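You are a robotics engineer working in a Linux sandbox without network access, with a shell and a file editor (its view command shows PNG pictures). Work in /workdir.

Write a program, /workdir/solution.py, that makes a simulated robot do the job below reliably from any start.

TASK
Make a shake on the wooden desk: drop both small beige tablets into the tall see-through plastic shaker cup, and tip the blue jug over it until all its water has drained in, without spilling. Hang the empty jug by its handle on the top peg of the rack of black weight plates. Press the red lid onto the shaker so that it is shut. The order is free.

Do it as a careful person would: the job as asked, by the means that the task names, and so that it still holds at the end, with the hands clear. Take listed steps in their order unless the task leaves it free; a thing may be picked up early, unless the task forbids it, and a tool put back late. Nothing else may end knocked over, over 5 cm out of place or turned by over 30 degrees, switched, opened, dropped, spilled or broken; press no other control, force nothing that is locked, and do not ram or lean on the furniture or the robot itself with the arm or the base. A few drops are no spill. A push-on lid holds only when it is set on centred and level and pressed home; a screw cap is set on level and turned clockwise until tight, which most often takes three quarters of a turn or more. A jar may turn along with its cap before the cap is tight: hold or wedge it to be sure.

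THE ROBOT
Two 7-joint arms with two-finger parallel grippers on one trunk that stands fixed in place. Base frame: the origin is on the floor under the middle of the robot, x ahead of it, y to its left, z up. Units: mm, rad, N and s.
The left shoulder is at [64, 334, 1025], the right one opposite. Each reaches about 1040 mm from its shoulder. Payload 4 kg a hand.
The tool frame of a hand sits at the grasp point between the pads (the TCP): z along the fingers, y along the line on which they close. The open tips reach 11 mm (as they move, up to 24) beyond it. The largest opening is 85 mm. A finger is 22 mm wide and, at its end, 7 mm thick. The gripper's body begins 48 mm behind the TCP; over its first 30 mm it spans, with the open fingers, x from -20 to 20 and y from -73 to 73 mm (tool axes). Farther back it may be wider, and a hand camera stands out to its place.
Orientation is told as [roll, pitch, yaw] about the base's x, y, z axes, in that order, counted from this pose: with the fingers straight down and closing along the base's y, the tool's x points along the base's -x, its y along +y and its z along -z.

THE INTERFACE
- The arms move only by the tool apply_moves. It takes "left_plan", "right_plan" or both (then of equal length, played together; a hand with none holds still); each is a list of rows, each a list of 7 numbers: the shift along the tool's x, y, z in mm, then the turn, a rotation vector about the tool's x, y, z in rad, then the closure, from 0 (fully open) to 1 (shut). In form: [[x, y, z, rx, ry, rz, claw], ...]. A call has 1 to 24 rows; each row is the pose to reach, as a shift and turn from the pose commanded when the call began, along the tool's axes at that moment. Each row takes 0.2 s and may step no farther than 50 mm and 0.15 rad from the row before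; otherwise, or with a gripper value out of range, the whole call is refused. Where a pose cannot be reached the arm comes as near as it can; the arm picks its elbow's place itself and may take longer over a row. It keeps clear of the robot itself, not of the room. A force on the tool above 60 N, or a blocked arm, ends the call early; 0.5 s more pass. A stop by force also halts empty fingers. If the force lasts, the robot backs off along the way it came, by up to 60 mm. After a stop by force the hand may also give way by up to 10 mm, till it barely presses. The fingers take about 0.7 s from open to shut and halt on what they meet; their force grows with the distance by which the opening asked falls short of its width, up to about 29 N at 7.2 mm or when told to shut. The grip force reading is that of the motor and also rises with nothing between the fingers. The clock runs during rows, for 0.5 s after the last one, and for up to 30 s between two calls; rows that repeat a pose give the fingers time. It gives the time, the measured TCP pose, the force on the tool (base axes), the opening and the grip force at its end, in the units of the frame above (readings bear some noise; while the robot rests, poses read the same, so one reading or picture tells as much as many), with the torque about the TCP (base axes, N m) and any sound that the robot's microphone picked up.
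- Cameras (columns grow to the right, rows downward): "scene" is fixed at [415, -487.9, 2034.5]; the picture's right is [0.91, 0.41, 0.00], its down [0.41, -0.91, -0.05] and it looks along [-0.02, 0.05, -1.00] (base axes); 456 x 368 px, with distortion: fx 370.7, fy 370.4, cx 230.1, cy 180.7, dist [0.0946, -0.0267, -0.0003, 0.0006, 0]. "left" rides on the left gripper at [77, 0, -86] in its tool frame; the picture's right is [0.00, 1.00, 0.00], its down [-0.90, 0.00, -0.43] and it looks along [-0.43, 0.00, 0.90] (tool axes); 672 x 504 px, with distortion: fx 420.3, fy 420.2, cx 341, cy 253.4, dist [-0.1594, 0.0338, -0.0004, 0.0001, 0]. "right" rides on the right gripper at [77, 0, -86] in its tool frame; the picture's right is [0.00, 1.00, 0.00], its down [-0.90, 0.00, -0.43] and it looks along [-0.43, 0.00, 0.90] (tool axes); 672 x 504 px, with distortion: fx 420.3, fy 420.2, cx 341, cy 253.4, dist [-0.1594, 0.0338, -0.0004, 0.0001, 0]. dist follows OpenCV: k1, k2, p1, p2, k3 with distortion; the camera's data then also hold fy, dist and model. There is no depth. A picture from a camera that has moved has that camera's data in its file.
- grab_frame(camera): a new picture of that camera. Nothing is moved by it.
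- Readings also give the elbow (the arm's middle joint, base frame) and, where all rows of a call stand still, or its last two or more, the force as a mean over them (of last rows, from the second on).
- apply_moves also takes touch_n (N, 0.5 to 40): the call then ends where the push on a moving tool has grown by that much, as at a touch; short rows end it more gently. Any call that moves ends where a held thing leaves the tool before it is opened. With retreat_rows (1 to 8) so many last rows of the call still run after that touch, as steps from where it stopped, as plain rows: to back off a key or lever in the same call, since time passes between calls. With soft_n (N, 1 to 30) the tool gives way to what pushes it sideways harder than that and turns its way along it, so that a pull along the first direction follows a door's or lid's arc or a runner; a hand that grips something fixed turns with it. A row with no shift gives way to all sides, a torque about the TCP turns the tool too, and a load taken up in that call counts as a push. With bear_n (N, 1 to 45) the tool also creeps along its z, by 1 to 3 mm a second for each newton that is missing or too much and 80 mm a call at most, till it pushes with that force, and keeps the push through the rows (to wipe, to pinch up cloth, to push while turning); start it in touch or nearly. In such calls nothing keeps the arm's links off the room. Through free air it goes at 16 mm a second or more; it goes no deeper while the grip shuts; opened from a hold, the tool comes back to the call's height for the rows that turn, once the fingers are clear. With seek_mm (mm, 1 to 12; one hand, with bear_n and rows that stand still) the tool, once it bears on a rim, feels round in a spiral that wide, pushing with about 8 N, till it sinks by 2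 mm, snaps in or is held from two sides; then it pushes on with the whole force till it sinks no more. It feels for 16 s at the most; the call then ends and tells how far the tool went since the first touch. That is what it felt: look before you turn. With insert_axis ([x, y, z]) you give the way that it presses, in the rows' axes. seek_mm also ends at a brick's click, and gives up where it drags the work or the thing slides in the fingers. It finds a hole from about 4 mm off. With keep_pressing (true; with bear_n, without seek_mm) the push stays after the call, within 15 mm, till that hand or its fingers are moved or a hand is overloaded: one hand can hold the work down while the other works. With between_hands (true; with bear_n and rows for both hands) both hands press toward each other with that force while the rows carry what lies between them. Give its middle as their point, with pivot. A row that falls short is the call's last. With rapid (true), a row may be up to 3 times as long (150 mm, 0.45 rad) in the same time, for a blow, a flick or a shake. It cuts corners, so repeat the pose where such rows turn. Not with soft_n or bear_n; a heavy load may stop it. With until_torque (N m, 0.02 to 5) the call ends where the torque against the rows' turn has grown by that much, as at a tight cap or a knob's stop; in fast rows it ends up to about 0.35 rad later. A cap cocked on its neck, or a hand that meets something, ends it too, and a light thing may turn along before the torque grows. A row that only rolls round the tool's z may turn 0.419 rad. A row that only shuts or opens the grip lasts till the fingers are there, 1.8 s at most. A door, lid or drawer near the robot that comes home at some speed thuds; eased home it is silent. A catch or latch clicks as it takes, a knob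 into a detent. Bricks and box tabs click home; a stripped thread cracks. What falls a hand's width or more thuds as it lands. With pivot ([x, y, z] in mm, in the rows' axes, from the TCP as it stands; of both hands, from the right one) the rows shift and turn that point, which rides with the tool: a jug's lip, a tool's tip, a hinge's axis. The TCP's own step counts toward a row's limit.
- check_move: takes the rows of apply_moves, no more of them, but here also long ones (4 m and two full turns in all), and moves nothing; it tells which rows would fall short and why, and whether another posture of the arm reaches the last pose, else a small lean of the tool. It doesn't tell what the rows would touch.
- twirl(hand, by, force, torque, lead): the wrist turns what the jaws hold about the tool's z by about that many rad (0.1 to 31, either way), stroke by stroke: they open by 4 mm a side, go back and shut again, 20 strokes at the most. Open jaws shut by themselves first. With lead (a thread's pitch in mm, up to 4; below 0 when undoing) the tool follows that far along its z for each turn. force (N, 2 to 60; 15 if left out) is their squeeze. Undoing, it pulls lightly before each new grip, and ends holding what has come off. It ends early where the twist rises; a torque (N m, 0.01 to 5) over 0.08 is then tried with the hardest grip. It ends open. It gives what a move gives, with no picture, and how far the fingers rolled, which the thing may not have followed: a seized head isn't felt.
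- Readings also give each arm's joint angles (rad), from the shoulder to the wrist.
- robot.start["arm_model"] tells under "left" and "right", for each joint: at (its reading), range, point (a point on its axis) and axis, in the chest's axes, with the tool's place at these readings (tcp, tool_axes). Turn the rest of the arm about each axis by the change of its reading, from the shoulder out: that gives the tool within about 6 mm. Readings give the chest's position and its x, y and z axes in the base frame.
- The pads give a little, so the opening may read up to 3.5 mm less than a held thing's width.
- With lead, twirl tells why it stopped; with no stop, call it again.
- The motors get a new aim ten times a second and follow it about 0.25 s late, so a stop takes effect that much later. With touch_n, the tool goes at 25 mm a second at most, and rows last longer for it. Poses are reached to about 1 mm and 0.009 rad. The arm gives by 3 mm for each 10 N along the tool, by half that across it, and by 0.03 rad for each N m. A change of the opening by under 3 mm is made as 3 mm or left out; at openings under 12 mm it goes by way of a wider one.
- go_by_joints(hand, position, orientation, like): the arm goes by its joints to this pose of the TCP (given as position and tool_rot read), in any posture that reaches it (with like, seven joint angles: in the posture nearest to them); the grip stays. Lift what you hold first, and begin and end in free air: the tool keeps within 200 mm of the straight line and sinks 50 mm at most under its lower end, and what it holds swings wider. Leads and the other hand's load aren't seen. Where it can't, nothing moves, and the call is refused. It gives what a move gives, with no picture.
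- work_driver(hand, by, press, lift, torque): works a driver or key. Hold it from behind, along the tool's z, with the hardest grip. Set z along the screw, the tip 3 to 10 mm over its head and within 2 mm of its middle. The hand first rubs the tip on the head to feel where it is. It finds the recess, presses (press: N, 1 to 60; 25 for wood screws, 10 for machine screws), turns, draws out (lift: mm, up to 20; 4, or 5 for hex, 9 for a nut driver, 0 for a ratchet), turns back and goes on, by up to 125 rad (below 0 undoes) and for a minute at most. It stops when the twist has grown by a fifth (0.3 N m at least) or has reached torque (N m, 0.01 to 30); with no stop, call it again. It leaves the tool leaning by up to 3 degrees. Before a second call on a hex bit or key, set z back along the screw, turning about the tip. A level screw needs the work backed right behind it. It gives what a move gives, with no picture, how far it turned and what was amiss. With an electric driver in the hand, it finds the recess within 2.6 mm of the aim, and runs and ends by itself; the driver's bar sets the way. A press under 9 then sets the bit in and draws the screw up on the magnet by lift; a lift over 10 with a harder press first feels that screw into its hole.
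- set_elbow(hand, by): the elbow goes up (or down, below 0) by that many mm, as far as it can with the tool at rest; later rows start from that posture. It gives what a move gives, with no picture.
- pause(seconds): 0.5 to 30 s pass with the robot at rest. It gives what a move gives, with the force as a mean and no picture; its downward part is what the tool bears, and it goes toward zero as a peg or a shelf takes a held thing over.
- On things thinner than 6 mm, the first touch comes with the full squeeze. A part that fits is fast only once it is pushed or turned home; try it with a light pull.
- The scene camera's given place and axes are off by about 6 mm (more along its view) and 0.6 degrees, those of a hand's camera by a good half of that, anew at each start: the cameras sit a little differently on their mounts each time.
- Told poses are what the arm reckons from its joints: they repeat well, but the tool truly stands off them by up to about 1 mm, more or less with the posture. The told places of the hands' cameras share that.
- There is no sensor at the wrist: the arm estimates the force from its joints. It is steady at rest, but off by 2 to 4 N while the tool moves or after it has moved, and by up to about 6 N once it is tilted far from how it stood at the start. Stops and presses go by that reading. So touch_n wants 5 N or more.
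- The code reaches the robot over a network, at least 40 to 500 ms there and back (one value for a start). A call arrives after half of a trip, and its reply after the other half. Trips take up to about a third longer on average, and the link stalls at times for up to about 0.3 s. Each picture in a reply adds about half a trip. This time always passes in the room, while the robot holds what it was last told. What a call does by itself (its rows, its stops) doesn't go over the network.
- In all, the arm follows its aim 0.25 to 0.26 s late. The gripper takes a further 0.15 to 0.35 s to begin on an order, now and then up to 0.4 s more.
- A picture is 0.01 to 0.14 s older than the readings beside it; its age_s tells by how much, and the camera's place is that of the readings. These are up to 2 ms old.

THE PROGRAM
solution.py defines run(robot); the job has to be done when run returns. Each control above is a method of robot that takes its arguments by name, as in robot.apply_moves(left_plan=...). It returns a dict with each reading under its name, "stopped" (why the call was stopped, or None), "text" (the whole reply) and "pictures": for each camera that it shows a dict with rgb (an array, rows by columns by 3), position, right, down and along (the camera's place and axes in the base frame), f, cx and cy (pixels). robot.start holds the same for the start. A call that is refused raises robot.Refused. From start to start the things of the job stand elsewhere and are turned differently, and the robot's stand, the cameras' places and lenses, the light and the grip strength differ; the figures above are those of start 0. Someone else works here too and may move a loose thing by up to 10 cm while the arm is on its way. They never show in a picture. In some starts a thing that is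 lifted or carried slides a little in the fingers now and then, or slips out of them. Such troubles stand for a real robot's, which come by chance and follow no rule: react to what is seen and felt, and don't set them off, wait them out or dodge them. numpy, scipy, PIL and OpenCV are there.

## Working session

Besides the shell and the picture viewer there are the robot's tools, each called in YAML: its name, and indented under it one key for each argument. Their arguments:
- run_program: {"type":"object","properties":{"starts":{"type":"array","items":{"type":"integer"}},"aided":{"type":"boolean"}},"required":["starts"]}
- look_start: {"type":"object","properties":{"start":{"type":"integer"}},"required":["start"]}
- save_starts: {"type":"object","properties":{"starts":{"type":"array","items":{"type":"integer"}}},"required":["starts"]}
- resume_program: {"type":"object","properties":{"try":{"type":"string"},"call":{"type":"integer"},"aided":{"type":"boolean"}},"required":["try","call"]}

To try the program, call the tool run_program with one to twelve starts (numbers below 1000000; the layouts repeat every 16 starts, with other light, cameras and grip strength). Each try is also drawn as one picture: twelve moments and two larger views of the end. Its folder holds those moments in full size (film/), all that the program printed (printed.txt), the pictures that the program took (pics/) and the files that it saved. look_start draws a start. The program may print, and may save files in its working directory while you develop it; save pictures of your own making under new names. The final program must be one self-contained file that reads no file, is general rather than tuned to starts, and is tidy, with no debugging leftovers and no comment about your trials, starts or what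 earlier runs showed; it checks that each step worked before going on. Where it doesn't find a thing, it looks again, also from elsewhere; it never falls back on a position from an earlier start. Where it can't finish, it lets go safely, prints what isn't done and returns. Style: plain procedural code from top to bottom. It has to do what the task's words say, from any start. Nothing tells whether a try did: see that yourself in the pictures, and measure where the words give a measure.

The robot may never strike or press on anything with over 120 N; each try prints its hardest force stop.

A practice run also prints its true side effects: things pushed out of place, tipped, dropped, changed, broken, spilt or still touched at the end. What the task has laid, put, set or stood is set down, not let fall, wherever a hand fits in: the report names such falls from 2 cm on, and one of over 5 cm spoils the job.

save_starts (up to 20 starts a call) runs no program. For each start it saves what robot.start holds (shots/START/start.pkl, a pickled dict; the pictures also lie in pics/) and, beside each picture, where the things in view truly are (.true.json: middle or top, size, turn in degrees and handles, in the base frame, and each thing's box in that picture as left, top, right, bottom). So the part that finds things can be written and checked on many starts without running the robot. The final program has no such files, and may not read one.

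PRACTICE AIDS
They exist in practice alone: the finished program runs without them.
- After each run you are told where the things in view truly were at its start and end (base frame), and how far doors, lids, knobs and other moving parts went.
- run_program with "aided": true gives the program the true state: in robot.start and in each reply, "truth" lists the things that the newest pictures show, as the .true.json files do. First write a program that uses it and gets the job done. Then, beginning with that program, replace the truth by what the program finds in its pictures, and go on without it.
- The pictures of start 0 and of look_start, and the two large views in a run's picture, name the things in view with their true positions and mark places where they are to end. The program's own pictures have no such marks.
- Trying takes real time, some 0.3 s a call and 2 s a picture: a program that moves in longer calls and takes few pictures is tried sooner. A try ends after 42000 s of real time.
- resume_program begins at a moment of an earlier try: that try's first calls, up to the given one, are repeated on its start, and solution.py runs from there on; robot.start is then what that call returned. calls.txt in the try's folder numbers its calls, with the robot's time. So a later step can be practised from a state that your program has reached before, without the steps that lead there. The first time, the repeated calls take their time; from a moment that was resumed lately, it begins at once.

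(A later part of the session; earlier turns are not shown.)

```bash
cd /workdir && cat dev/src/i_steps.py
```

```text
# ---------------------------------------------------------------- taking up and setting down

def holds(hand, name):
    return abs(opening_now(hand) - WIDTHS[kind_of(name)][0]) < 8 and STATE["reading"][hand + "_grip_force"] > 0.7


def close_on(robot, name, plan):
    """From the last look to the grip. Where that fails, the hand comes back open."""
    hand, grip, (_, opening, squeeze) = plan["hand"], plan["grip"], WIDTHS[kind_of(name)]
    start, target = WORLD[name] @ grip @ inverse(plan["way"][1]) @ plan["way"][:2]
    STATE["closure"][hand] = 1 - opening / 85
    move(robot, hand, [start], 10)
    for back in (35, 0):
        if not (glide(robot, hand, [target @ shift(0, 0, -back)], 8, touch_n=8) and in_place(look(robot, hand), name)):
            break
    else:
        fingers(robot, hand, squeeze)
        if holds(hand, name):
            STATE["held"][hand], STATE["planned grip"], STATE["gripped at"] = (name, grip), grip, target
            STATE["standing"].remove(name)
            return True
        fingers(robot, hand, opening)
    move(robot, hand, [start], 10)
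    return False


def take(robot, name, plans_for):
    """Go to a thing, look at it from close by and grip it. Where it is not as it was, plan anew."""
    for _ in range(5):
        search(robot, [name, "cup"])
        plans, planned = plans_for(), WORLD[name]
        if not plans:
            STATE["missed"].add(name)
        plan = first_of(plans, f"take the {name}")
        hand = plan["hand"]
        begin(robot, plan)
        seen = name in refresh(look(robot, hand))
        if seen and apart(planned, WORLD[name]) < 12 and abs(wrap(heading(planned) - heading(WORLD[name]))) < 0.15:
            if close_on(robot, name, plan):
                return plan
            seen = name in refresh(look(robot, hand))
        withdraw(robot, hand)
        if not seen:
            del WORLD[name]
        STATE["doubt"] += 0.7
    raise Trouble(f"the {name} could not be gripped")


def let_go(robot, hand):
    name, grip = STATE["held"].pop(hand)
    WORLD[name] = tool_now(hand) @ inverse(grip)
    fingers(robot, hand, WIDTHS[kind_of(name)][1])


def set_down(robot, hand, place):
    """Lower the load from just over a place until the desk bears it, and leave it there."""
    name, grip = STATE["held"][hand]
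    for height in (35, 20):
        move(robot, hand, [raised(place, height) @ grip], 10, 0.05)
        if name not in TABLETS:
            grip = firm_grip(look(robot, hand))
    if glide(robot, hand, [raised(place, 6) @ grip], 4, touch_n=7):
        glide(robot, hand, [raised(place, -8) @ grip], 1.2, touch_n=6)
    if spot(tool_now(hand) @ inverse(grip))[2] > DESK_HEIGHT + 9:
        move(robot, hand, [raised(place, 35) @ grip], 10, 0.05)
        raise Trouble(f"something lies where the {name} was to stand")
    let_go(robot, hand)
    STATE["standing"].add(name)
    WORLD[name] = on_desk(place)
    move(robot, hand, [STATE["aim"][hand] @ BACK_OFF], 10)
    refresh(look(robot, hand))


def put_down(robot, hand, places, costs):
    name, grip = STATE["held"][hand]
    STATE["planned grip"] = grip
    plan = bring(robot, hand, *standing_way(name, grip, places), costs, f"set the {name} down")
    set_down(robot, hand, places[plan["index"]])


def carry_jug(robot, hand, keys):
    """Carry the jug through these poses of it, minding before and after each how it sits in the fingers."""
    for key in keys:
        move(robot, hand, [key @ firm_grip(look(robot, hand))], *GENTLY)
    firm_grip(look(robot, hand))


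def lift_jug(robot, plan):
    """Lift the jug that was just gripped off the desk. Returns its further poses in the plan."""
    move(robot, plan["hand"], [raised(STATE["aim"][plan["hand"]], 20)], 6)
    return plan["way"][2:] @ inverse(plan["grip"])


def take_jug(robot, plans_for, stand_plans):
    """Take up the jug for its next step. Where it stands badly for that, it is first stood otherwise."""
    for _ in range(4):
        search(robot, ["jug", "cup"])
        if plans_for():
            break
        stands = free_places("jug")
        costs = rated_stands(stands, stand_plans)
        plan = take(robot, "jug", lambda: shift_plans(stands, costs))
        keys = lift_jug(robot, plan)
        carry_jug(robot, plan["hand"], keys[:3])
        set_down(robot, plan["hand"], keys[4])
    return take(robot, "jug", plans_for)


def sight_cup(robot, hand):
    """See the shaker past the load, if need be from farther back. Tells how far it was moved."""
    planned = WORLD["cup"]
    for _ in range(3):
        if "cup" in refresh(look(robot, hand)):
            return apart(planned, WORLD["cup"])
        withdraw(robot, hand, rise=0)
    STATE["missed"].add("cup")
    raise Trouble("the shaker is not where it was")


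def over_cup(robot, hand, way_for, aim):
    """Bring the load over the shaker, as that stands now. Returns the rest of the way."""
    for _ in range(4):
        planned = WORLD["cup"]
        plan = bring(robot, hand, *way_for(), aim)
        if sight_cup(robot, hand) < 12:
            return dict(plan, way=shift(*(spot(WORLD["cup"]) - spot(planned))) @ plan["way"])
        STATE["doubt"] += 0.7
    raise Trouble("the shaker does not stay in place")


# ---------------------------------------------------------------- the steps of the job

def drop_tablet(robot, name):
    def mind_tablet():
        if not holds(hand, name):
            raise Trouble("it slipped out of the fingers")

    plan = take(robot, name, lambda: tablet_plans(name))
    hand = plan["hand"]
    move(robot, hand, [STATE["aim"][hand] @ inverse(plan["way"][1]) @ plan["way"][0]], 15)
    mind_tablet()
    back, above, over = over_cup(robot, hand, lambda: drop_way(plan["grip"]), "the shaker")["way"]
    mind_tablet()
    move(robot, hand, [above], 15)
    move(robot, hand, [over], 8, touch_n=8)
    mind_tablet()
    let_go(robot, hand)
    del WORLD[name]
    move(robot, hand, [above, back], 15)
    STATE["standing"].add(name)
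    if name in refresh(look(robot, hand)) and apart(WORLD[name], WORLD["cup"]) < 110:
        raise Trouble("it lies beside the shaker")
    STATE["standing"].remove(name)
    WORLD.pop(name, None)
    return True


def tilt_of(hand):
    return np.arccos(min((tool_now(hand) @ inverse(STATE["held"][hand][1]))[2, 2], 1)) / DEG


def right_jug(robot, hand, bearing):
    """Back through the stages of pouring. Where the arm cannot follow them as they are, the jug swings
    round the shaker meanwhile, or stays a little tilted."""
    grip, tilts = STATE["held"][hand][1], POUR_STAGES[::-1, 0]
    swing, least = grid(np.array([0, 12, -12, 25, -25]) * DEG, [0, 12, 25])
    way = np.array([raised(pouring(bearing + swing, np.maximum(tilt, least)), 10) @ grip
                    for tilt in tilts[tilts <= max(tilt_of(hand) - 3, 0)]])
    plans = best_ways(way, [laden("jug", "cup")] * len(way), grip, 15 * np.abs(swing) + least / 4, [hand], True)
    glide(robot, hand, plans[0]["way"] if plans else way[:, 0], *GENTLY)


def tip(robot, hand, bearing):
    """Tip the jug stage by stage, each time minding how it now sits in the fingers, and right it again.
    Returns the tilt at which it was left to drain."""
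    less = np.array([0, 4, 8, 12])
    try:
        for stage in POUR_STAGES[1:, 0]:
            view, planned = look(robot, hand), WORLD["cup"]
            grip = firm_grip(view)
            if stage < 40 and "cup" in refresh(view) and apart(planned, WORLD["cup"]) > 10:
                raise Trouble("the shaker was moved")
            goals = pouring(bearing, stage - less) @ grip
            for plan in best_ways([goals], [laden("jug", "cup")], grip, 3.0 * less, [hand], True):
                move(robot, hand, plan["way"], 10, 0.035)
        robot.pause(seconds=2.5)
        measure_grip(look(robot, hand))
        return tilt_of(hand)
    finally:
        if holds(hand, "jug"):
            right_jug(robot, hand, bearing)


def pour(robot):
    plan = take_jug(robot, lambda: pour_plans(WORLD["jug"][None], WIDEST_SWING),
                    lambda stands: pour_plans(stands, 0.5, 60))
    hand, keys = plan["hand"], lift_jug(robot, plan)
    for _ in range(3):
        carry_jug(robot, hand, keys[:4])
        if sight_cup(robot, hand) < 12:
            break
        grip = STATE["held"][hand][1]
        way, legs = pour_way(STATE["aim"][hand] @ inverse(grip), grip, *grid(np.arange(-180, 181, 15) * DEG, OVER_CUP))
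        keys = first_of(best_ways(way, legs, grip, 0.0, [hand], True), "the shaker")["way"] @ inverse(grip)
    else:
        raise Trouble("the shaker does not stay in place")
    if tip(robot, hand, heading(keys[3])) < DRAINING_TILT:
        raise Trouble("the jug could not be tipped far enough")
    view = look(robot, hand)
    grip = measure_grip(view)
    if water_seen(view):
        raise Trouble("there is still water in the jug")
    STATE["done"].add("pour")
    stands = free_places("jug")
    reached = best_ways(*standing_way("jug", grip, stands), grip, 0.0, [hand], wanted=len(stands))
    stands = stands[[plan["index"] for plan in reached]]
    put_down(robot, hand, stands, rated_stands(stands, lambda stands: hang_plans(stands, 100)))
    return True


def thread(robot, hand):
    """Slide the handle over the peg and lower it till the peg bears it. Where the jug has slid in the
    fingers, or meets something on the way or nothing below, it is drawn back again."""
    choices, costs = hang_choices()
    grip = STATE["planned grip"] = STATE["held"][hand][1]
    *attitude, depth = choices[bring(robot, hand, *hang_way(grip, choices), costs, "the peg")["index"]]
    for distance in (-25, -15):
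        view = look(robot, hand)
        if has_slid(measure_grip(view), np.inf, 25):
            raise Trouble("the jug swings loosely in the fingers")
        if has_slid(STATE["held"][hand][1]):
            break
        grip = STATE["held"][hand][1]
        rack, share = fit(view, "peg", WORLD["rack"], (3, 1.5, 1.5, 0, 0, 0), covers=past_load(view)["covers"])
        if share > 0.45:
            WORLD["rack"] = rack
        move(robot, hand, [hanging(*attitude, distance) @ grip], 8, 0.05)
    else:
        hung = hanging(*attitude, depth) @ grip
        if glide(robot, hand, [hung], 4, touch_n=7):
            if not glide(robot, hand, [raised(hung, -16)], 0.8, touch_n=5) and holds(hand, "jug"):
                return True
            glide(robot, hand, [hung], 4)
    glide(robot, hand, [hanging(*attitude, -45) @ grip], 6)
    return False


def hang(robot):
    plan = take_jug(robot, lambda: hang_plans(WORLD["jug"][None]), lambda stands: hang_plans(stands, 100))
    hand = plan["hand"]
    carry_jug(robot, hand, lift_jug(robot, plan))
    if not any(thread(robot, hand) for _ in range(4)):
        raise Trouble("the handle did not go onto the peg")
    let_go(robot, hand)
    move(robot, hand, [STATE["aim"][hand] @ BACK_OFF], 8)
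    jug, share = fit(look(robot, hand), "jug", WORLD["jug"], (4, 4, 4, 4, 10, 4), (30, 15, 6, 3))
    along, *across = carried(inverse(WORLD["rack"]) @ jug, [JUG_HOLE])[0]
    return share > 0.3 and along > 0 and np.hypot(*across) < 20


def press_lid(robot, hand):
    """Set the lid on centred and level, press it and ease off. Where it has not snapped home, it is lifted off."""
    grip, angles = measure_grip(look(robot, hand)), np.arange(0, 360, 15) * DEG
    plan = over_cup(robot, hand, lambda: (*closing_way(grip, angles), 0.0), "the shaker")
    seat = raised(WORLD["cup"], CUP_HEIGHT) @ turn("z", angles[plan["index"]])
    for height in (30, 10):
        grip = measure_grip(look(robot, hand))
        move(robot, hand, [raised(seat, height) @ grip], 8, 0.04)
    STATE["heard"] = ""
    if not glide(robot, hand, [raised(seat, -8) @ grip], 1.0, touch_n=6):
        down = -STATE["aim"][hand][2, :3]
        for force, rows in ((45, 12), (2, 10)):
            send(robot, hand, np.array([STATE["aim"][hand]] * rows), bear_n=force, insert_axis=down.tolist())
    if "snap" in STATE["heard"]:
        return True
    glide(robot, hand, [raised(seat, 60) @ grip], 6)
    STATE["doubt"] += 2
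    return False


def close_shaker(robot):
    hand = take(robot, "lid", lid_plans)["hand"]
    move(robot, hand, [raised(STATE["aim"][hand], 80)], 15)
    if not any(press_lid(robot, hand) for _ in range(3)):
        raise Trouble("the lid did not snap home")
    let_go(robot, hand)
    glide(robot, hand, [raised(STATE["aim"][hand], 70)], 10)
    return fit(look(robot, hand), "lid", raised(WORLD["cup"], CUP_HEIGHT), (4, 4, 2, 0, 0, 0), (20, 8, 3))[1] > 0.3


def get_rid_of(robot, hand, tries):
    """Set down what the hand holds. Where that has failed, the hand first moves off, or goes back to where it
    gripped, turned as it was then, so that a loose load swings back."""
    name = STATE["held"][hand][0]
    if tries % 2:
        withdraw(robot, hand)
    elif tries:
        bring(robot, hand, [raised(STATE["gripped at"], np.array([70, 120, 180]))], [laden(name)], 0.0, "go back")
    grip = STATE["held"][hand][1] if name in TABLETS else measure_grip(look(robot, hand))
    put_down(robot, hand, *nearby_places(name, grip, STATE["aim"][hand] @ inverse(grip)))


def recover(robot):
    """After a mishap: note what was lost, set down what is still held, and draw the hands back."""
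    for hand in HANDS:
        for tries in range(7):
            name = STATE["held"].get(hand, [None])[0]
            if name and not holds(hand, name):
                let_go(robot, hand)
                STATE["standing"].add(name)
                STATE["missed"].add(name)
            elif name:
                try:
                    get_rid_of(robot, hand, tries)
                except Trouble as trouble:
                    print(trouble)
                    STATE["doubt"] += 1
        if not resting(hand):
            withdraw(robot, hand)
    while STATE["missed"]:
        WORLD.pop(STATE["missed"].pop(), None)


def find_rack_closely(robot, views):
    """A close view that shows the plates on the top peg."""
    for distance in (260, 330, 290, 400):
        guess = WORLD["rack"] = find_rack(views)
        target = carried(guess, [(70, 0, 0)])[0]
        views = views + [look_at(robot, target, distance, 50, views[3:], heading(guess) + np.pi)]
        WORLD["rack"], share = fit(views[-1], "plates", guess, (15, 15, 0, 0, 0, 0), (35, 15, 6, 3), placed(guess, PEG))
        if share > 0.4:
            return views[-1]
    raise Trouble("cannot find the rack")


def survey(robot):
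    """Find the desk, the rack and the things of the job."""
    pictures = robot.start["pictures"]
    views = [view_of(pictures["scene"])] + [taken(hand, pictures[hand]) for hand in HANDS]
    WORLD["desk"] = find_desk(views)
    rack_view, near = find_rack_closely(robot, views), [look_at_desk(robot, -200, -100)]
    for x in (-480, -100, -350):
        near = [corrected(view) for view in near + [look_at_desk(robot, x, -100, near[1:])]]
        before, WORLD["desk"] = WORLD["desk"], find_desk(near)
        if apart(before, WORLD["desk"]) < 60:
            break
    else:
        raise Trouble("cannot find the desk's corner")
    guess = shift(*spot(WORLD["rack"])) @ turn("z", heading(WORLD["desk"]))
    WORLD["rack"] = fit(corrected(rack_view), "plates", guess, (6, 6, 0, 0, 0, 0), covers=placed(guess, PEG))[0]
    for view in near:
        refresh(view)
    try:
        search(robot, STATE["standing"], near)
    except Trouble as trouble:
        print(trouble)


def prepare(robot):
    learn_arms(robot.start)
    WORLD.clear()
    STATE.clear()
    STATE.update(reading=robot.start, heard="", held={}, done=set(), missed=set(), doubt=0.0,
                 standing={"cup", "jug", "lid", *TABLETS}, chance=np.random.default_rng(0))
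    STATE["aim"] = {hand: tool_now(hand) for hand in HANDS}
    STATE["mount"] = {hand: inverse(tool_now(hand)) @ view_of(robot.start["pictures"][hand])["pose"] for hand in HANDS}
    STATE["closure"] = {hand: 0.0 for hand in HANDS}
    STATE["offset"] = {hand: (0.35, np.eye(4)) for hand in HANDS}
    STATE["brightest"] = {hand: 0.0 for hand in HANDS}


def attempt(robot, name, step, *arguments):
    """Carry out a step that is still to do. After a mishap it is tried again, a few times."""
    for tries in range(10):
        if name in STATE["done"] or STATE["held"]:
            return
        STATE["doubt"] = np.clip(tries - 1, 0, 4)
        try:
            if step(robot, *arguments):
                STATE["done"].add(name)
            return
        except Trouble as trouble:
            print(f"{name}: {trouble}")
            recover(robot)


def make_shake(robot):
    """A tablet that the jug keeps the hand from is left till the jug is gone."""
    survey(robot)
    for name in TABLETS:
        if name in WORLD and "cup" in WORLD and tablet_plans(name):
            attempt(robot, name, drop_tablet, name)
    attempt(robot, "pour", pour)
    if "pour" in STATE["done"]:
        attempt(robot, "hang", hang)
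    for name in TABLETS:
        attempt(robot, name, drop_tablet, name)
    if STATE["done"] >= {"pour", *TABLETS}:
        attempt(robot, "lid", close_shaker)
    for hand in HANDS:
        if hand not in STATE["held"]:
            rest(robot, hand)


def run(robot):
    prepare(robot)
    try:
        make_shake(robot)
    except (Trouble, robot.Refused) as trouble:
        print(trouble)
        recover(robot)
    for name, words in JOB.items():
        if name not in STATE["done"]:
            print(f"not done: {words}")
```

View /workdir/runs/028_start123/film.png

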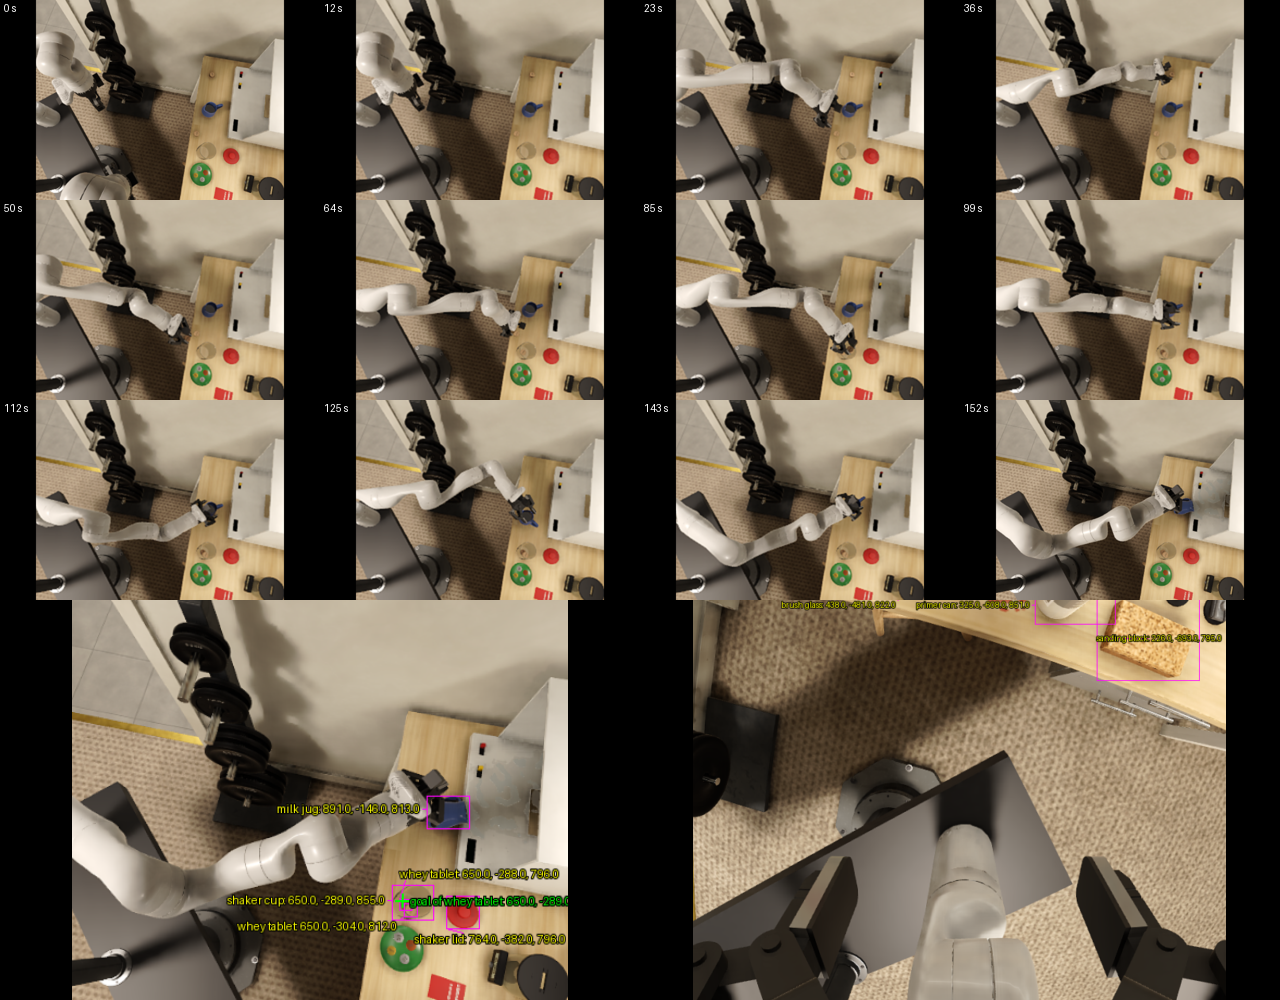

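```bash
cd /workdir && sed -n 55,80p runs/028_start123/calls.txt | cut -c1-400; ls runs/028_start123 runs/028_start123/pics | head -80; cat dev/pics.py
```

```text
55 109.1 s grab_frame
56 111.7 s apply_moves
57 111.8 s grab_frame
58 114.1 s apply_moves
59 116.1 s apply_moves
60 116.2 s grab_frame
61 118.0 s apply_moves
62 118.1 s grab_frame
63 121.4 s apply_moves
64 121.5 s grab_frame
65 125.3 s apply_moves
66 127.5 s apply_moves
67 127.6 s grab_frame
68 131.2 s apply_moves
69 131.3 s grab_frame
70 135.8 s apply_moves
71 135.9 s grab_frame
72 139.1 s apply_moves
73 139.2 s grab_frame
74 143.3 s apply_moves
75 143.4 s grab_frame
76 146.5 s apply_moves
77 146.6 s grab_frame
78 149.4 s apply_moves
79 152.4 s apply_moves
runs/028_start123:
calls.txt
film
film.png
log.txt
pics
printed.txt
snap.pkl
solution.py

runs/028_start123/pics:
000_left.json
000_left.png
000_right.json
000_right.png
000_scene.json
000_scene.png
007_left.json
007_left.png
011_left.json
011_left.png
014_left.json
014_left.png
019_left.json
019_left.png
023_left.json
023_left.png
025_left.json
025_left.png
032_left.json
032_left.png
038_left.json
038_left.png
042_left.json
042_left.png
046_left.json
046_left.png
048_left.json
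048_left.png
053_left.json
053_left.png
060_left.json
060_left.png
068_left.json
068_left.png
071_left.json
071_left.png
074_left.json
074_left.png
077_left.json
077_left.png
080_left.json
080_left.png
082_left.json
082_left.png
086_left.json
086_left.png
088_left.json
088_left.png
091_left.json
091_left.png
093_left.json
093_left.png
096_left.json
096_left.png
098_left.json
098_left.png
"""python3 dev/pics.py run cols scale calls..."""
import sys,glob,pickle,cv2,numpy as np
run=sys.argv[1]; S=pickle.load(open(f'/workdir/runs/{run}/snap.pkl','rb'))
fs=sorted([f for f in glob.glob(f'/workdir/runs/{run}/pics/*.png') if not f.split('/')[-1].startswith('000')],key=lambda f:int(f.split('/')[-1].split('_')[0]))
F=dict(zip(sorted(S),fs[len(fs)-len(S):])); cols=int(sys.argv[2]); k=float(sys.argv[3]); ims=[]
for n in map(int,sys.argv[4:]):
    i=cv2.imread(F[n]); c=np.zeros((504,672,3),np.uint8); c[:i.shape[0],:i.shape[1]]=i
    cv2.putText(c,f'#{n}',(5,25),0,0.9,(0,255,255),2); ims.append(cv2.resize(c,None,fx=k,fy=k,interpolation=cv2.INTER_AREA))
while len(ims)%cols: ims.append(ims[0]*0)
cv2.imwrite('/tmp/a.png',np.vstack([np.hstack(ims[i:i+cols]) for i in range(0,len(ims),cols)]))
```

```bash
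cd /workdir && cat dev/src/a_head.py dev/src/d_plan.py dev/src/e_move.py
```

```text
"""Make a shake: pour the jug into the shaker, hang the jug up, drop both tablets in, press the lid on.

Lengths are in mm and poses are 4 x 4 matrices in the base frame. The program finds the desk, the rack
and the loose things in its pictures, and chooses hand, grip and posture for each step by testing many
candidates against the arms' reach and a model of the furniture.
"""
import itertools

import cv2
import numpy as np
from scipy.sparse.csgraph import dijkstra
from scipy.spatial.transform import Rotation

HANDS = ("right", "left")
TABLETS = ("tablet 1", "tablet 2")
JOB = {"tablet 1": "dropping the first tablet in", "tablet 2": "dropping the second tablet in",
       "pour": "pouring the water in", "hang": "hanging the jug up", "lid": "pressing the lid on"}
DEG = np.pi / 180

# Shapes. Each thing's frame stands in the middle of its foot; the jug's x points to its handle.
CUP_RADIUS, CUP_HEIGHT = 37.0, 150.0
TABLET_RADIUS, TABLET_HEIGHT = 15.0, 16.0
LID_RADIUS, LID_HEIGHT, KNOB_RADIUS, KNOB_TOP = 39.5, 14.0, 15.5, 32.0
JUG_LIP = np.array([-38.0, 0.0, 100.0])
JUG_HOLE = np.array([49.5, 0.0, 65.0])
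HANDLE_PATH = np.array([(29, 85), (40.1, 87.8), (52.1, 88.1), (63.5, 82.6), (70, 73.1), (71.7, 63.4), (67.5, 52.6),
                        (59.9, 41.9), (49.5, 32.6), (34.8, 26.5)])
PEG_RADIUS, PEG_FREE, PLATE_RADIUS = 12.5, 110.0, 65.0
DESK_HEIGHT, DESK_THICKNESS, PEG_HEIGHT = 780.0, 30.0, 1119.5
CAMERA_PLACE = np.array([77.0, 0.0, -86.0])

# The part of the desk that is searched, in the desk's frame.
MAP_STEP = 1.25
MAP_X, MAP_Y = np.arange(-800, 40, MAP_STEP), np.arange(-370, 60, MAP_STEP)

ARM = {}      # each arm's dimensions and joint ranges
STATE = {}    # the newest readings, the commanded poses and what the hands hold
WORLD = {}    # the poses of the things found so far


class Trouble(Exception):
    """A step did not work."""


# ---------------------------------------------------------------- geometry

def unit(v):
    v = np.asarray(v, float)
    return v / np.linalg.norm(v, axis=-1, keepdims=True)


def wrap(angle):
    return (angle + np.pi) % (2 * np.pi) - np.pi


def grid(*axes):
    """All combinations of the given values, as one flat array for each."""
    return [g.ravel() for g in np.meshgrid(*axes, indexing="ij")]


def turn(axis, angle):
    """Poses turned about x, y or z."""
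    k = "xyz".index(axis)
    i, j = (k + 1) % 3, (k + 2) % 3
    pose = np.zeros(np.shape(angle) + (4, 4))
    pose[..., k, k] = pose[..., 3, 3] = 1
    pose[..., i, i] = pose[..., j, j] = np.cos(angle)
    pose[..., j, i] = np.sin(angle)
    pose[..., i, j] = -pose[..., j, i]
    return pose


def shift(x, y, z):
    """Poses shifted along the axes."""
    place = np.stack(np.broadcast_arrays(x, y, z), -1)
    pose = np.zeros(place.shape[:-1] + (4, 4)) + np.eye(4)
    pose[..., :3, 3] = place
    return pose


def pose_of(place, rotvec=(0, 0, 0)):
    pose = shift(*place)
    pose[:3, :3] = Rotation.from_rotvec(rotvec).as_matrix()
    return pose


def rotvec_of(pose):
    flat = Rotation.from_matrix(pose[..., :3, :3].reshape(-1, 3, 3)).as_rotvec()
    return flat.reshape(pose.shape[:-2] + (3,))


def inverse(pose):
    return np.linalg.inv(pose)


def carried(pose, points):
    """Points of a pose's own frame, in the outer frame."""
    return np.asarray(points, float) @ np.swapaxes(pose[..., :3, :3], -1, -2) + pose[..., None, :3, 3]


def spot(pose):
    return pose[..., :3, 3]


def heading(pose):
    return np.arctan2(pose[..., 1, 0], pose[..., 0, 0])


def apart(first, second):
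    return np.linalg.norm(spot(first) - spot(second), axis=-1)


def raised(pose, height):
    return shift(0, 0, height) @ pose


def between(first, last, step, swing):
    """Evenly spaced poses after the first up to the last, along a new leading axis."""
    change = inverse(first) @ last
    path, twist = spot(change), rotvec_of(change)
    count = max(1, int(np.ceil(max(np.linalg.norm(path, axis=-1).max() / step,
                                   np.linalg.norm(twist, axis=-1).max() / swing))))
    share = (np.arange(1, count + 1) / count).reshape((-1,) + (1,) * path.ndim)
    parts = shift(*np.moveaxis(share * path, -1, 0))
    parts[..., :3, :3] = Rotation.from_rotvec((share * twist).reshape(-1, 3)).as_matrix().reshape(
        parts.shape[:-2] + (3, 3))
    return first @ parts


DOWN = np.diag([-1.0, 1.0, -1.0, 1.0])


def leaning(side, lean):
    """Tool poses that point down while the wrist leans toward a side, with the camera on top."""
    return turn("z", side) @ turn("y", lean) @ DOWN


# ---------------------------------------------------------------- choosing among ways

def joints_now(hand):
    return np.array(STATE["reading"][hand + "_joint angles"], float)


def rest_posture(hand):
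    """Folded above its own shoulder, turned a little outward."""
    outward = np.sign(ARM[hand]["shoulder"][1])
    return np.array([0.5 * outward, -0.45, 0, 1.9, 0, 1.55, 0]) * ARM[hand]["signs"]


def resting(hand):
    return np.abs(joints_now(hand) - rest_posture(hand)).max() < 0.25


def penalty(value, least, plenty):
    """Nothing from plenty on, growing toward the least that will do, endless below it."""
    with np.errstate(invalid="ignore"):
        return np.where(value >= least, 3 * (np.maximum(plenty - value, 0) / (plenty - least)) ** 2, np.inf)


def rate_ways(hand, way, legs, grips, costs, from_here, wanted):
    """Costs of candidate ways, and the posture to begin each in. The arm's postures are tried for the
    most promising ones only, till the wanted number is found. The other arm is taken to be at rest.
    After a failure chance has a say, so that the same way is not tried over and over."""
    count = way.shape[1]
    span = np.linalg.norm(wrist_of(hand, way), axis=-1)
    costs = costs + penalty(735 - span.max(0), 6, 30) + penalty(span.min(0), 260, 300)

    tightest = np.full(count, 80.0)
    for k, stretch in enumerate(legs):
        live = np.flatnonzero(np.isfinite(costs))
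        for some in np.array_split(live, len(live) // 2000 + 1) if len(live) else []:
            poses = between(way[max(k - 1, 0), some], way[k, some], 30, 0.2)
            tightest[some] = np.minimum(tightest[some], hand_gap(hand, poses, grips[some], stretch).min(0))
        costs[tightest < 2] = np.inf
    costs += penalty(tightest, 2, 25) + STATE["doubt"] * STATE["chance"].random(count)

    rated, starts = np.full(count, np.inf), np.zeros((count, 7))
    order = np.argsort(costs)[:np.isfinite(costs).sum()]
    batch = 600 if from_here else 60
    for n, some in enumerate(np.array_split(order, len(order) // batch + 1) if len(order) else []):
        if costs[some[0]] + 0.5 * n > np.sort(rated)[:wanted][-1] or n > 30:
            break
        first = np.tile(joints_now(hand), (len(some), 1, 1)) if from_here else postures(hand, way[0, some])
        with np.errstate(invalid="ignore"):
            which, variant = np.nonzero(joint_slack(hand, first) > (-1 if from_here else 0.1))
        which, first = some[which], first[which, variant]
        strain = rate_postures(hand, first, way[:, which], legs)
        strain += 0.15 * np.linalg.norm(first - joints_now(hand), axis=-1)
        for i in np.argsort(-strain):
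            rated[which[i]], starts[which[i]] = costs[which[i]] + strain[i], first[i]
    return rated + (not resting(other_of(hand))), starts


def rate_postures(hand, joints, way, legs):
    """The strain of following ways from given postures: nearness to limits and solids, and motion."""
    other = rest_posture(other_of(hand))
    joints = joints.copy()
    worst, motion = np.zeros(len(joints)), np.zeros(len(joints))
    for k, stretch in enumerate(legs):
        live = np.flatnonzero(np.isfinite(worst))
        if not len(live):
            break
        for tool in between(way[max(k - 1, 0), live], way[k, live], 35, 0.17):
            moved, short = track(hand, joints[live], tool)
            step = np.abs(moved - joints[live]).max(-1)
            strain = (penalty(joint_slack(hand, moved), 0.08, 0.45) + penalty(-step, -0.6, -0.3)
                      + penalty(arm_gap(hand, moved, stretch, other), 12, 70) + penalty(-short, -3, -2))
            worst[live] = np.maximum(worst[live], strain)
            motion[live] += step
            joints[live] = moved
    return worst + 0.1 * motion


def best_ways(way, legs, grips=np.eye(4), costs=0.0, hands=HANDS, from_here=False, wanted=1):
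    """Plans for the best candidates, the very best first.

    A way is a list of key poses of the tool, each an array over the candidates; legs[k] holds on the
    stretch that ends at key k. The costs may be given for each hand."""
    way = np.stack(np.broadcast_arrays(*way)).reshape(len(way), -1, 4, 4)
    grips, plans = np.broadcast_to(grips, way.shape[1:]), []
    for hand in hands if way.shape[1] else ():
        own = costs[hand] if isinstance(costs, dict) else costs
        rated, starts = rate_ways(hand, way, legs, grips, own, from_here, wanted)
        plans += [{"hand": hand, "index": i, "cost": rated[i], "posture": starts[i], "way": way[:, i], "grip": grips[i]}
                  for i in np.argsort(rated)[:wanted] if np.isfinite(rated[i])]
    return sorted(plans, key=lambda plan: plan["cost"])


def first_of(plans, aim):
    if not plans:
        raise Trouble(f"the arms find no way to {aim}")
    return plans[0]


def least_costs(plans, groups, count):
    """For each hand, the lowest cost in each group of candidates."""
    costs = {hand: np.full(count, np.inf) for hand in HANDS}
    for plan in reversed(plans):
        costs[plan["hand"]][groups[plan["index"]]] = plan["cost"]
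    return costs


# ---------------------------------------------------------------- moving

GENTLY = 15.0, 0.07    # the shift and the turn of a row while water is carried


def tool_now(hand):
    reading = STATE["reading"]
    pose = shift(*reading[hand + "_position"])
    pose[:3, :3] = Rotation.from_euler("xyz", reading[hand + "_tool_rot"]).as_matrix()
    return pose @ DOWN


def opening_now(hand):
    return STATE["reading"][hand + "_opening"]


def note(reading, hand, aim):
    """Keep a reply, and the pose that the hand is now commanded to."""
    STATE["reading"] = reading
    STATE["heard"] += "".join(line for line in reading["text"].splitlines() if line.startswith("heard"))
    miss = inverse(aim) @ tool_now(hand)
    arrived = not reading["stopped"] and np.linalg.norm(spot(miss)) < 4 and np.linalg.norm(rotvec_of(miss)) < 0.04
    STATE["aim"][hand] = aim if arrived else tool_now(hand)
    return arrived


def send(robot, hand, poses, **options):
    """One call with a row for each pose. Tells whether the last one was reached."""
    change = inverse(STATE["aim"][hand]) @ poses
    closure = np.full((len(poses), 1), STATE["closure"][hand])
    rows = np.hstack([spot(change), rotvec_of(change), closure]).round(5).tolist()
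    return note(robot.apply_moves(**{hand + "_plan": rows}, **options), hand, poses[-1])


def finely(first, keys, step, swing):
    """Closely spaced poses from a first one through key poses."""
    fine = [first]
    for key in keys:
        fine += list(between(fine[-1], key, step / 8, swing / 8))
    return np.array(fine)


def glide(robot, hand, keys, step=25.0, swing=0.08, **options):
    """Straight stretches through key poses, each call eased in and out. Tells whether it got there."""
    fine = finely(STATE["aim"][hand], keys, step, swing)
    for part in np.array_split(np.arange(1, len(fine)), int(np.ceil((len(fine) - 1) / 160))):
        count = int(np.ceil(len(part) / 8)) + 3
        pace = np.minimum(np.minimum(np.arange(count) + 1, count - np.arange(count)), 3)
        rows = part[0] - 1 + np.round(np.cumsum(pace) / pace.sum() * len(part)).astype(int)
        if not send(robot, hand, fine[rows], **options):
            return False
    return True


def move(robot, hand, keys, step=25.0, swing=0.08, **options):
    """A glide that has to get there. Where it is stopped, the hand comes back a little the way it went."""
    trail = finely(STATE["aim"][hand], keys, step, swing)
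    if glide(robot, hand, keys, step, swing, **options):
        return
    reason = STATE["reading"]["stopped"] or "out of reach"
    if "left the tool" not in reason:
        here = np.argmin(np.linalg.norm((trail - tool_now(hand)) * [300, 300, 300, 1], axis=(1, 2)))
        glide(robot, hand, trail[here::-8][:5], step, swing)
    raise Trouble(f"the {hand} hand stopped short: {reason}")


def fingers(robot, hand, opening):
    STATE["closure"][hand] = float(np.clip(1 - opening / 85, 0, 1))
    send(robot, hand, np.array([STATE["aim"][hand]] * 2))


def present_leg(hand):
    """The hand's opening and load as they are now, and its grip."""
    name, grip = STATE["held"].get(hand, (None, np.eye(4)))
    return leg(max(opening_now(hand), 20), name), grip


def route(hand, goal):
    """Postures that lead clear of everything from the present one to the goal: the shortest chain through
    free postures drawn at random. Where long links are blocked, short ones are favoured."""
    stretch, grip = present_leg(hand)
    other, chance = joints_now(other_of(hand)), STATE["chance"]
    anchors = np.array([joints_now(hand), goal, rest_posture(hand)])

    def room(joints):
        tool = forward(hand, joints)[0]
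        return np.minimum(hand_gap(hand, tool, grip, stretch), arm_gap(hand, joints, stretch, other))

    for margin, spread, power in ((35, 0.35, 1), (25, 0.7, 2), (20, 1.0, 2), (15, 0.7, 2), (10, 1.0, 2)):
        nodes = chance.dirichlet([0.4, 0.4, 0.2], 1500) @ anchors
        nodes += chance.normal(0, spread, nodes.shape) * chance.random((len(nodes), 1))
        nodes = nodes[joint_slack(hand, nodes) > 0.1]
        nodes = np.vstack([anchors[:2], nodes[room(nodes) > margin][:400]])
        allowed, changes = np.minimum(room(nodes) - 2, margin), np.abs(nodes[:, None] - nodes)
        lengths, checked = (changes.max(-1) + 0.3 * np.linalg.norm(changes, axis=-1)) ** power + 0.4, set()
        for _ in range(100 * power):
            before, chain = dijkstra(lengths, indices=0, return_predecessors=True)[1], [1]
            if before[1] < 0:
                break
            while chain[0] != 0:
                chain.insert(0, before[chain[0]])
            fresh = [pair for pair in zip(chain, chain[1:]) if pair not in checked]
            if not fresh:
                return nodes[chain[1:]]
            checked.update(fresh)
            for i, j in fresh:
                span = changes[i, j].max()
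                share = np.linspace(0, 1, int(span / 0.03) + 3)
                needed = np.minimum(allowed[i] + 80 * span * share, allowed[j] + 80 * span * (1 - share))
                if (room(nodes[i] + share[:, None] * (nodes[j] - nodes[i])) < np.minimum(needed, margin)).any():
                    lengths[i, j] = lengths[j, i] = 0
                    lengths[[i, j]] *= 1.15
                    lengths[:, [i, j]] *= 1.15
    raise Trouble(f"no free route for the {hand} arm")


def hop(robot, hand, joints):
    tool = forward(hand, joints)[0]
    angles = Rotation.from_matrix((tool @ DOWN)[:3, :3]).as_euler("xyz")
    reading = robot.go_by_joints(hand=hand, position=spot(tool).tolist(), orientation=angles.tolist(),
                                 like=joints.tolist())
    if not note(reading, hand, tool):
        raise Trouble(f"the {hand} arm stopped on its way: {reading['stopped']}")


def travel(robot, hand, goal):
    """Go to a posture through free air, in hops so short that the arm keeps to the route. Where a hop is
    refused shortly before the goal, the hand feels its way there in rows."""
    for tries in range(4):
        remaining = np.abs(goal - joints_now(hand)).max()
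        nodes = route(hand, goal) if remaining > 0.01 else []
        if tries and len(nodes) == 1 and remaining < 0.7:
            move(robot, hand, forward(hand, np.linspace(joints_now(hand), goal, 6))[0], 8, 0.04, touch_n=15)
            return
        try:
            for node in nodes:
                first = joints_now(hand)
                count = int(np.abs((node - first) * [1, 1, 1, 1, 0.8, 1, 0.3]).max() * (1 + tries)) + 1
                for k in range(1, count + 1):
                    hop(robot, hand, first + (node - first) * k / count)
            return
        except robot.Refused:
            continue
    raise Trouble(f"the {hand} arm found no way")


def rest(robot, hand):
    if not resting(hand):
        travel(robot, hand, rest_posture(hand))


def begin(robot, plan):
    """Bring the other arm to rest and this one, with open fingers, to the start of a planned way."""
    rest(robot, other_of(plan["hand"]))
    travel(robot, plan["hand"], plan["posture"])
    if opening_now(plan["hand"]) < 84:
        fingers(robot, plan["hand"], 85)


def bring(robot, hand, way, legs, costs, aim):
    """Carry a load to the start of the best of some ways: up, across and down to it where the arm can
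    follow that, else by the joints. A jug with water in it never goes by the joints; it may lean a
    little on the way instead."""
    stretch, grip = present_leg(hand)
    here, full = STATE["aim"][hand], stretch["load"] == "jug" and "pour" not in STATE["done"]
    rise = spot(way[0])[..., 2] - spot(here)[2]
    for lean in np.array([0, 10, -10, 20, -20] if full else [0]) * DEG:
        across = [raised(here, np.maximum(rise, 0)), raised(way[0], np.clip(-rise, 0, CUP_HEIGHT)) @ turn("y", lean)]
        straight = best_ways(across + way, [stretch] * 3 + legs[1:], grip, costs, [hand], True)
        if straight:
            break
    free = [] if full else best_ways(way, legs, grip, costs, [hand])
    if free and not (straight and straight[0]["cost"] < free[0]["cost"] + 2.5):
        travel(robot, hand, free[0]["posture"])
        return free[0]
    plan = first_of(straight, aim)
    move(robot, hand, plan["way"][:3], *(GENTLY if full else ()))
    return dict(plan, way=plan["way"][2:])


def withdraw(robot, hand, rise=100):
    """Back away along the fingers and upward, as far as that is free."""
    back, up = grid([0, 45, 90], np.linspace(0, rise, 3))
    stretch, grip = present_leg(hand)
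    goals = raised(STATE["aim"][hand] @ shift(0, 0, -back), up)
    for plan in best_ways([goals], [stretch], grip, (190 - back - up) / 30, [hand], True):
        glide(robot, hand, plan["way"], 15)
```

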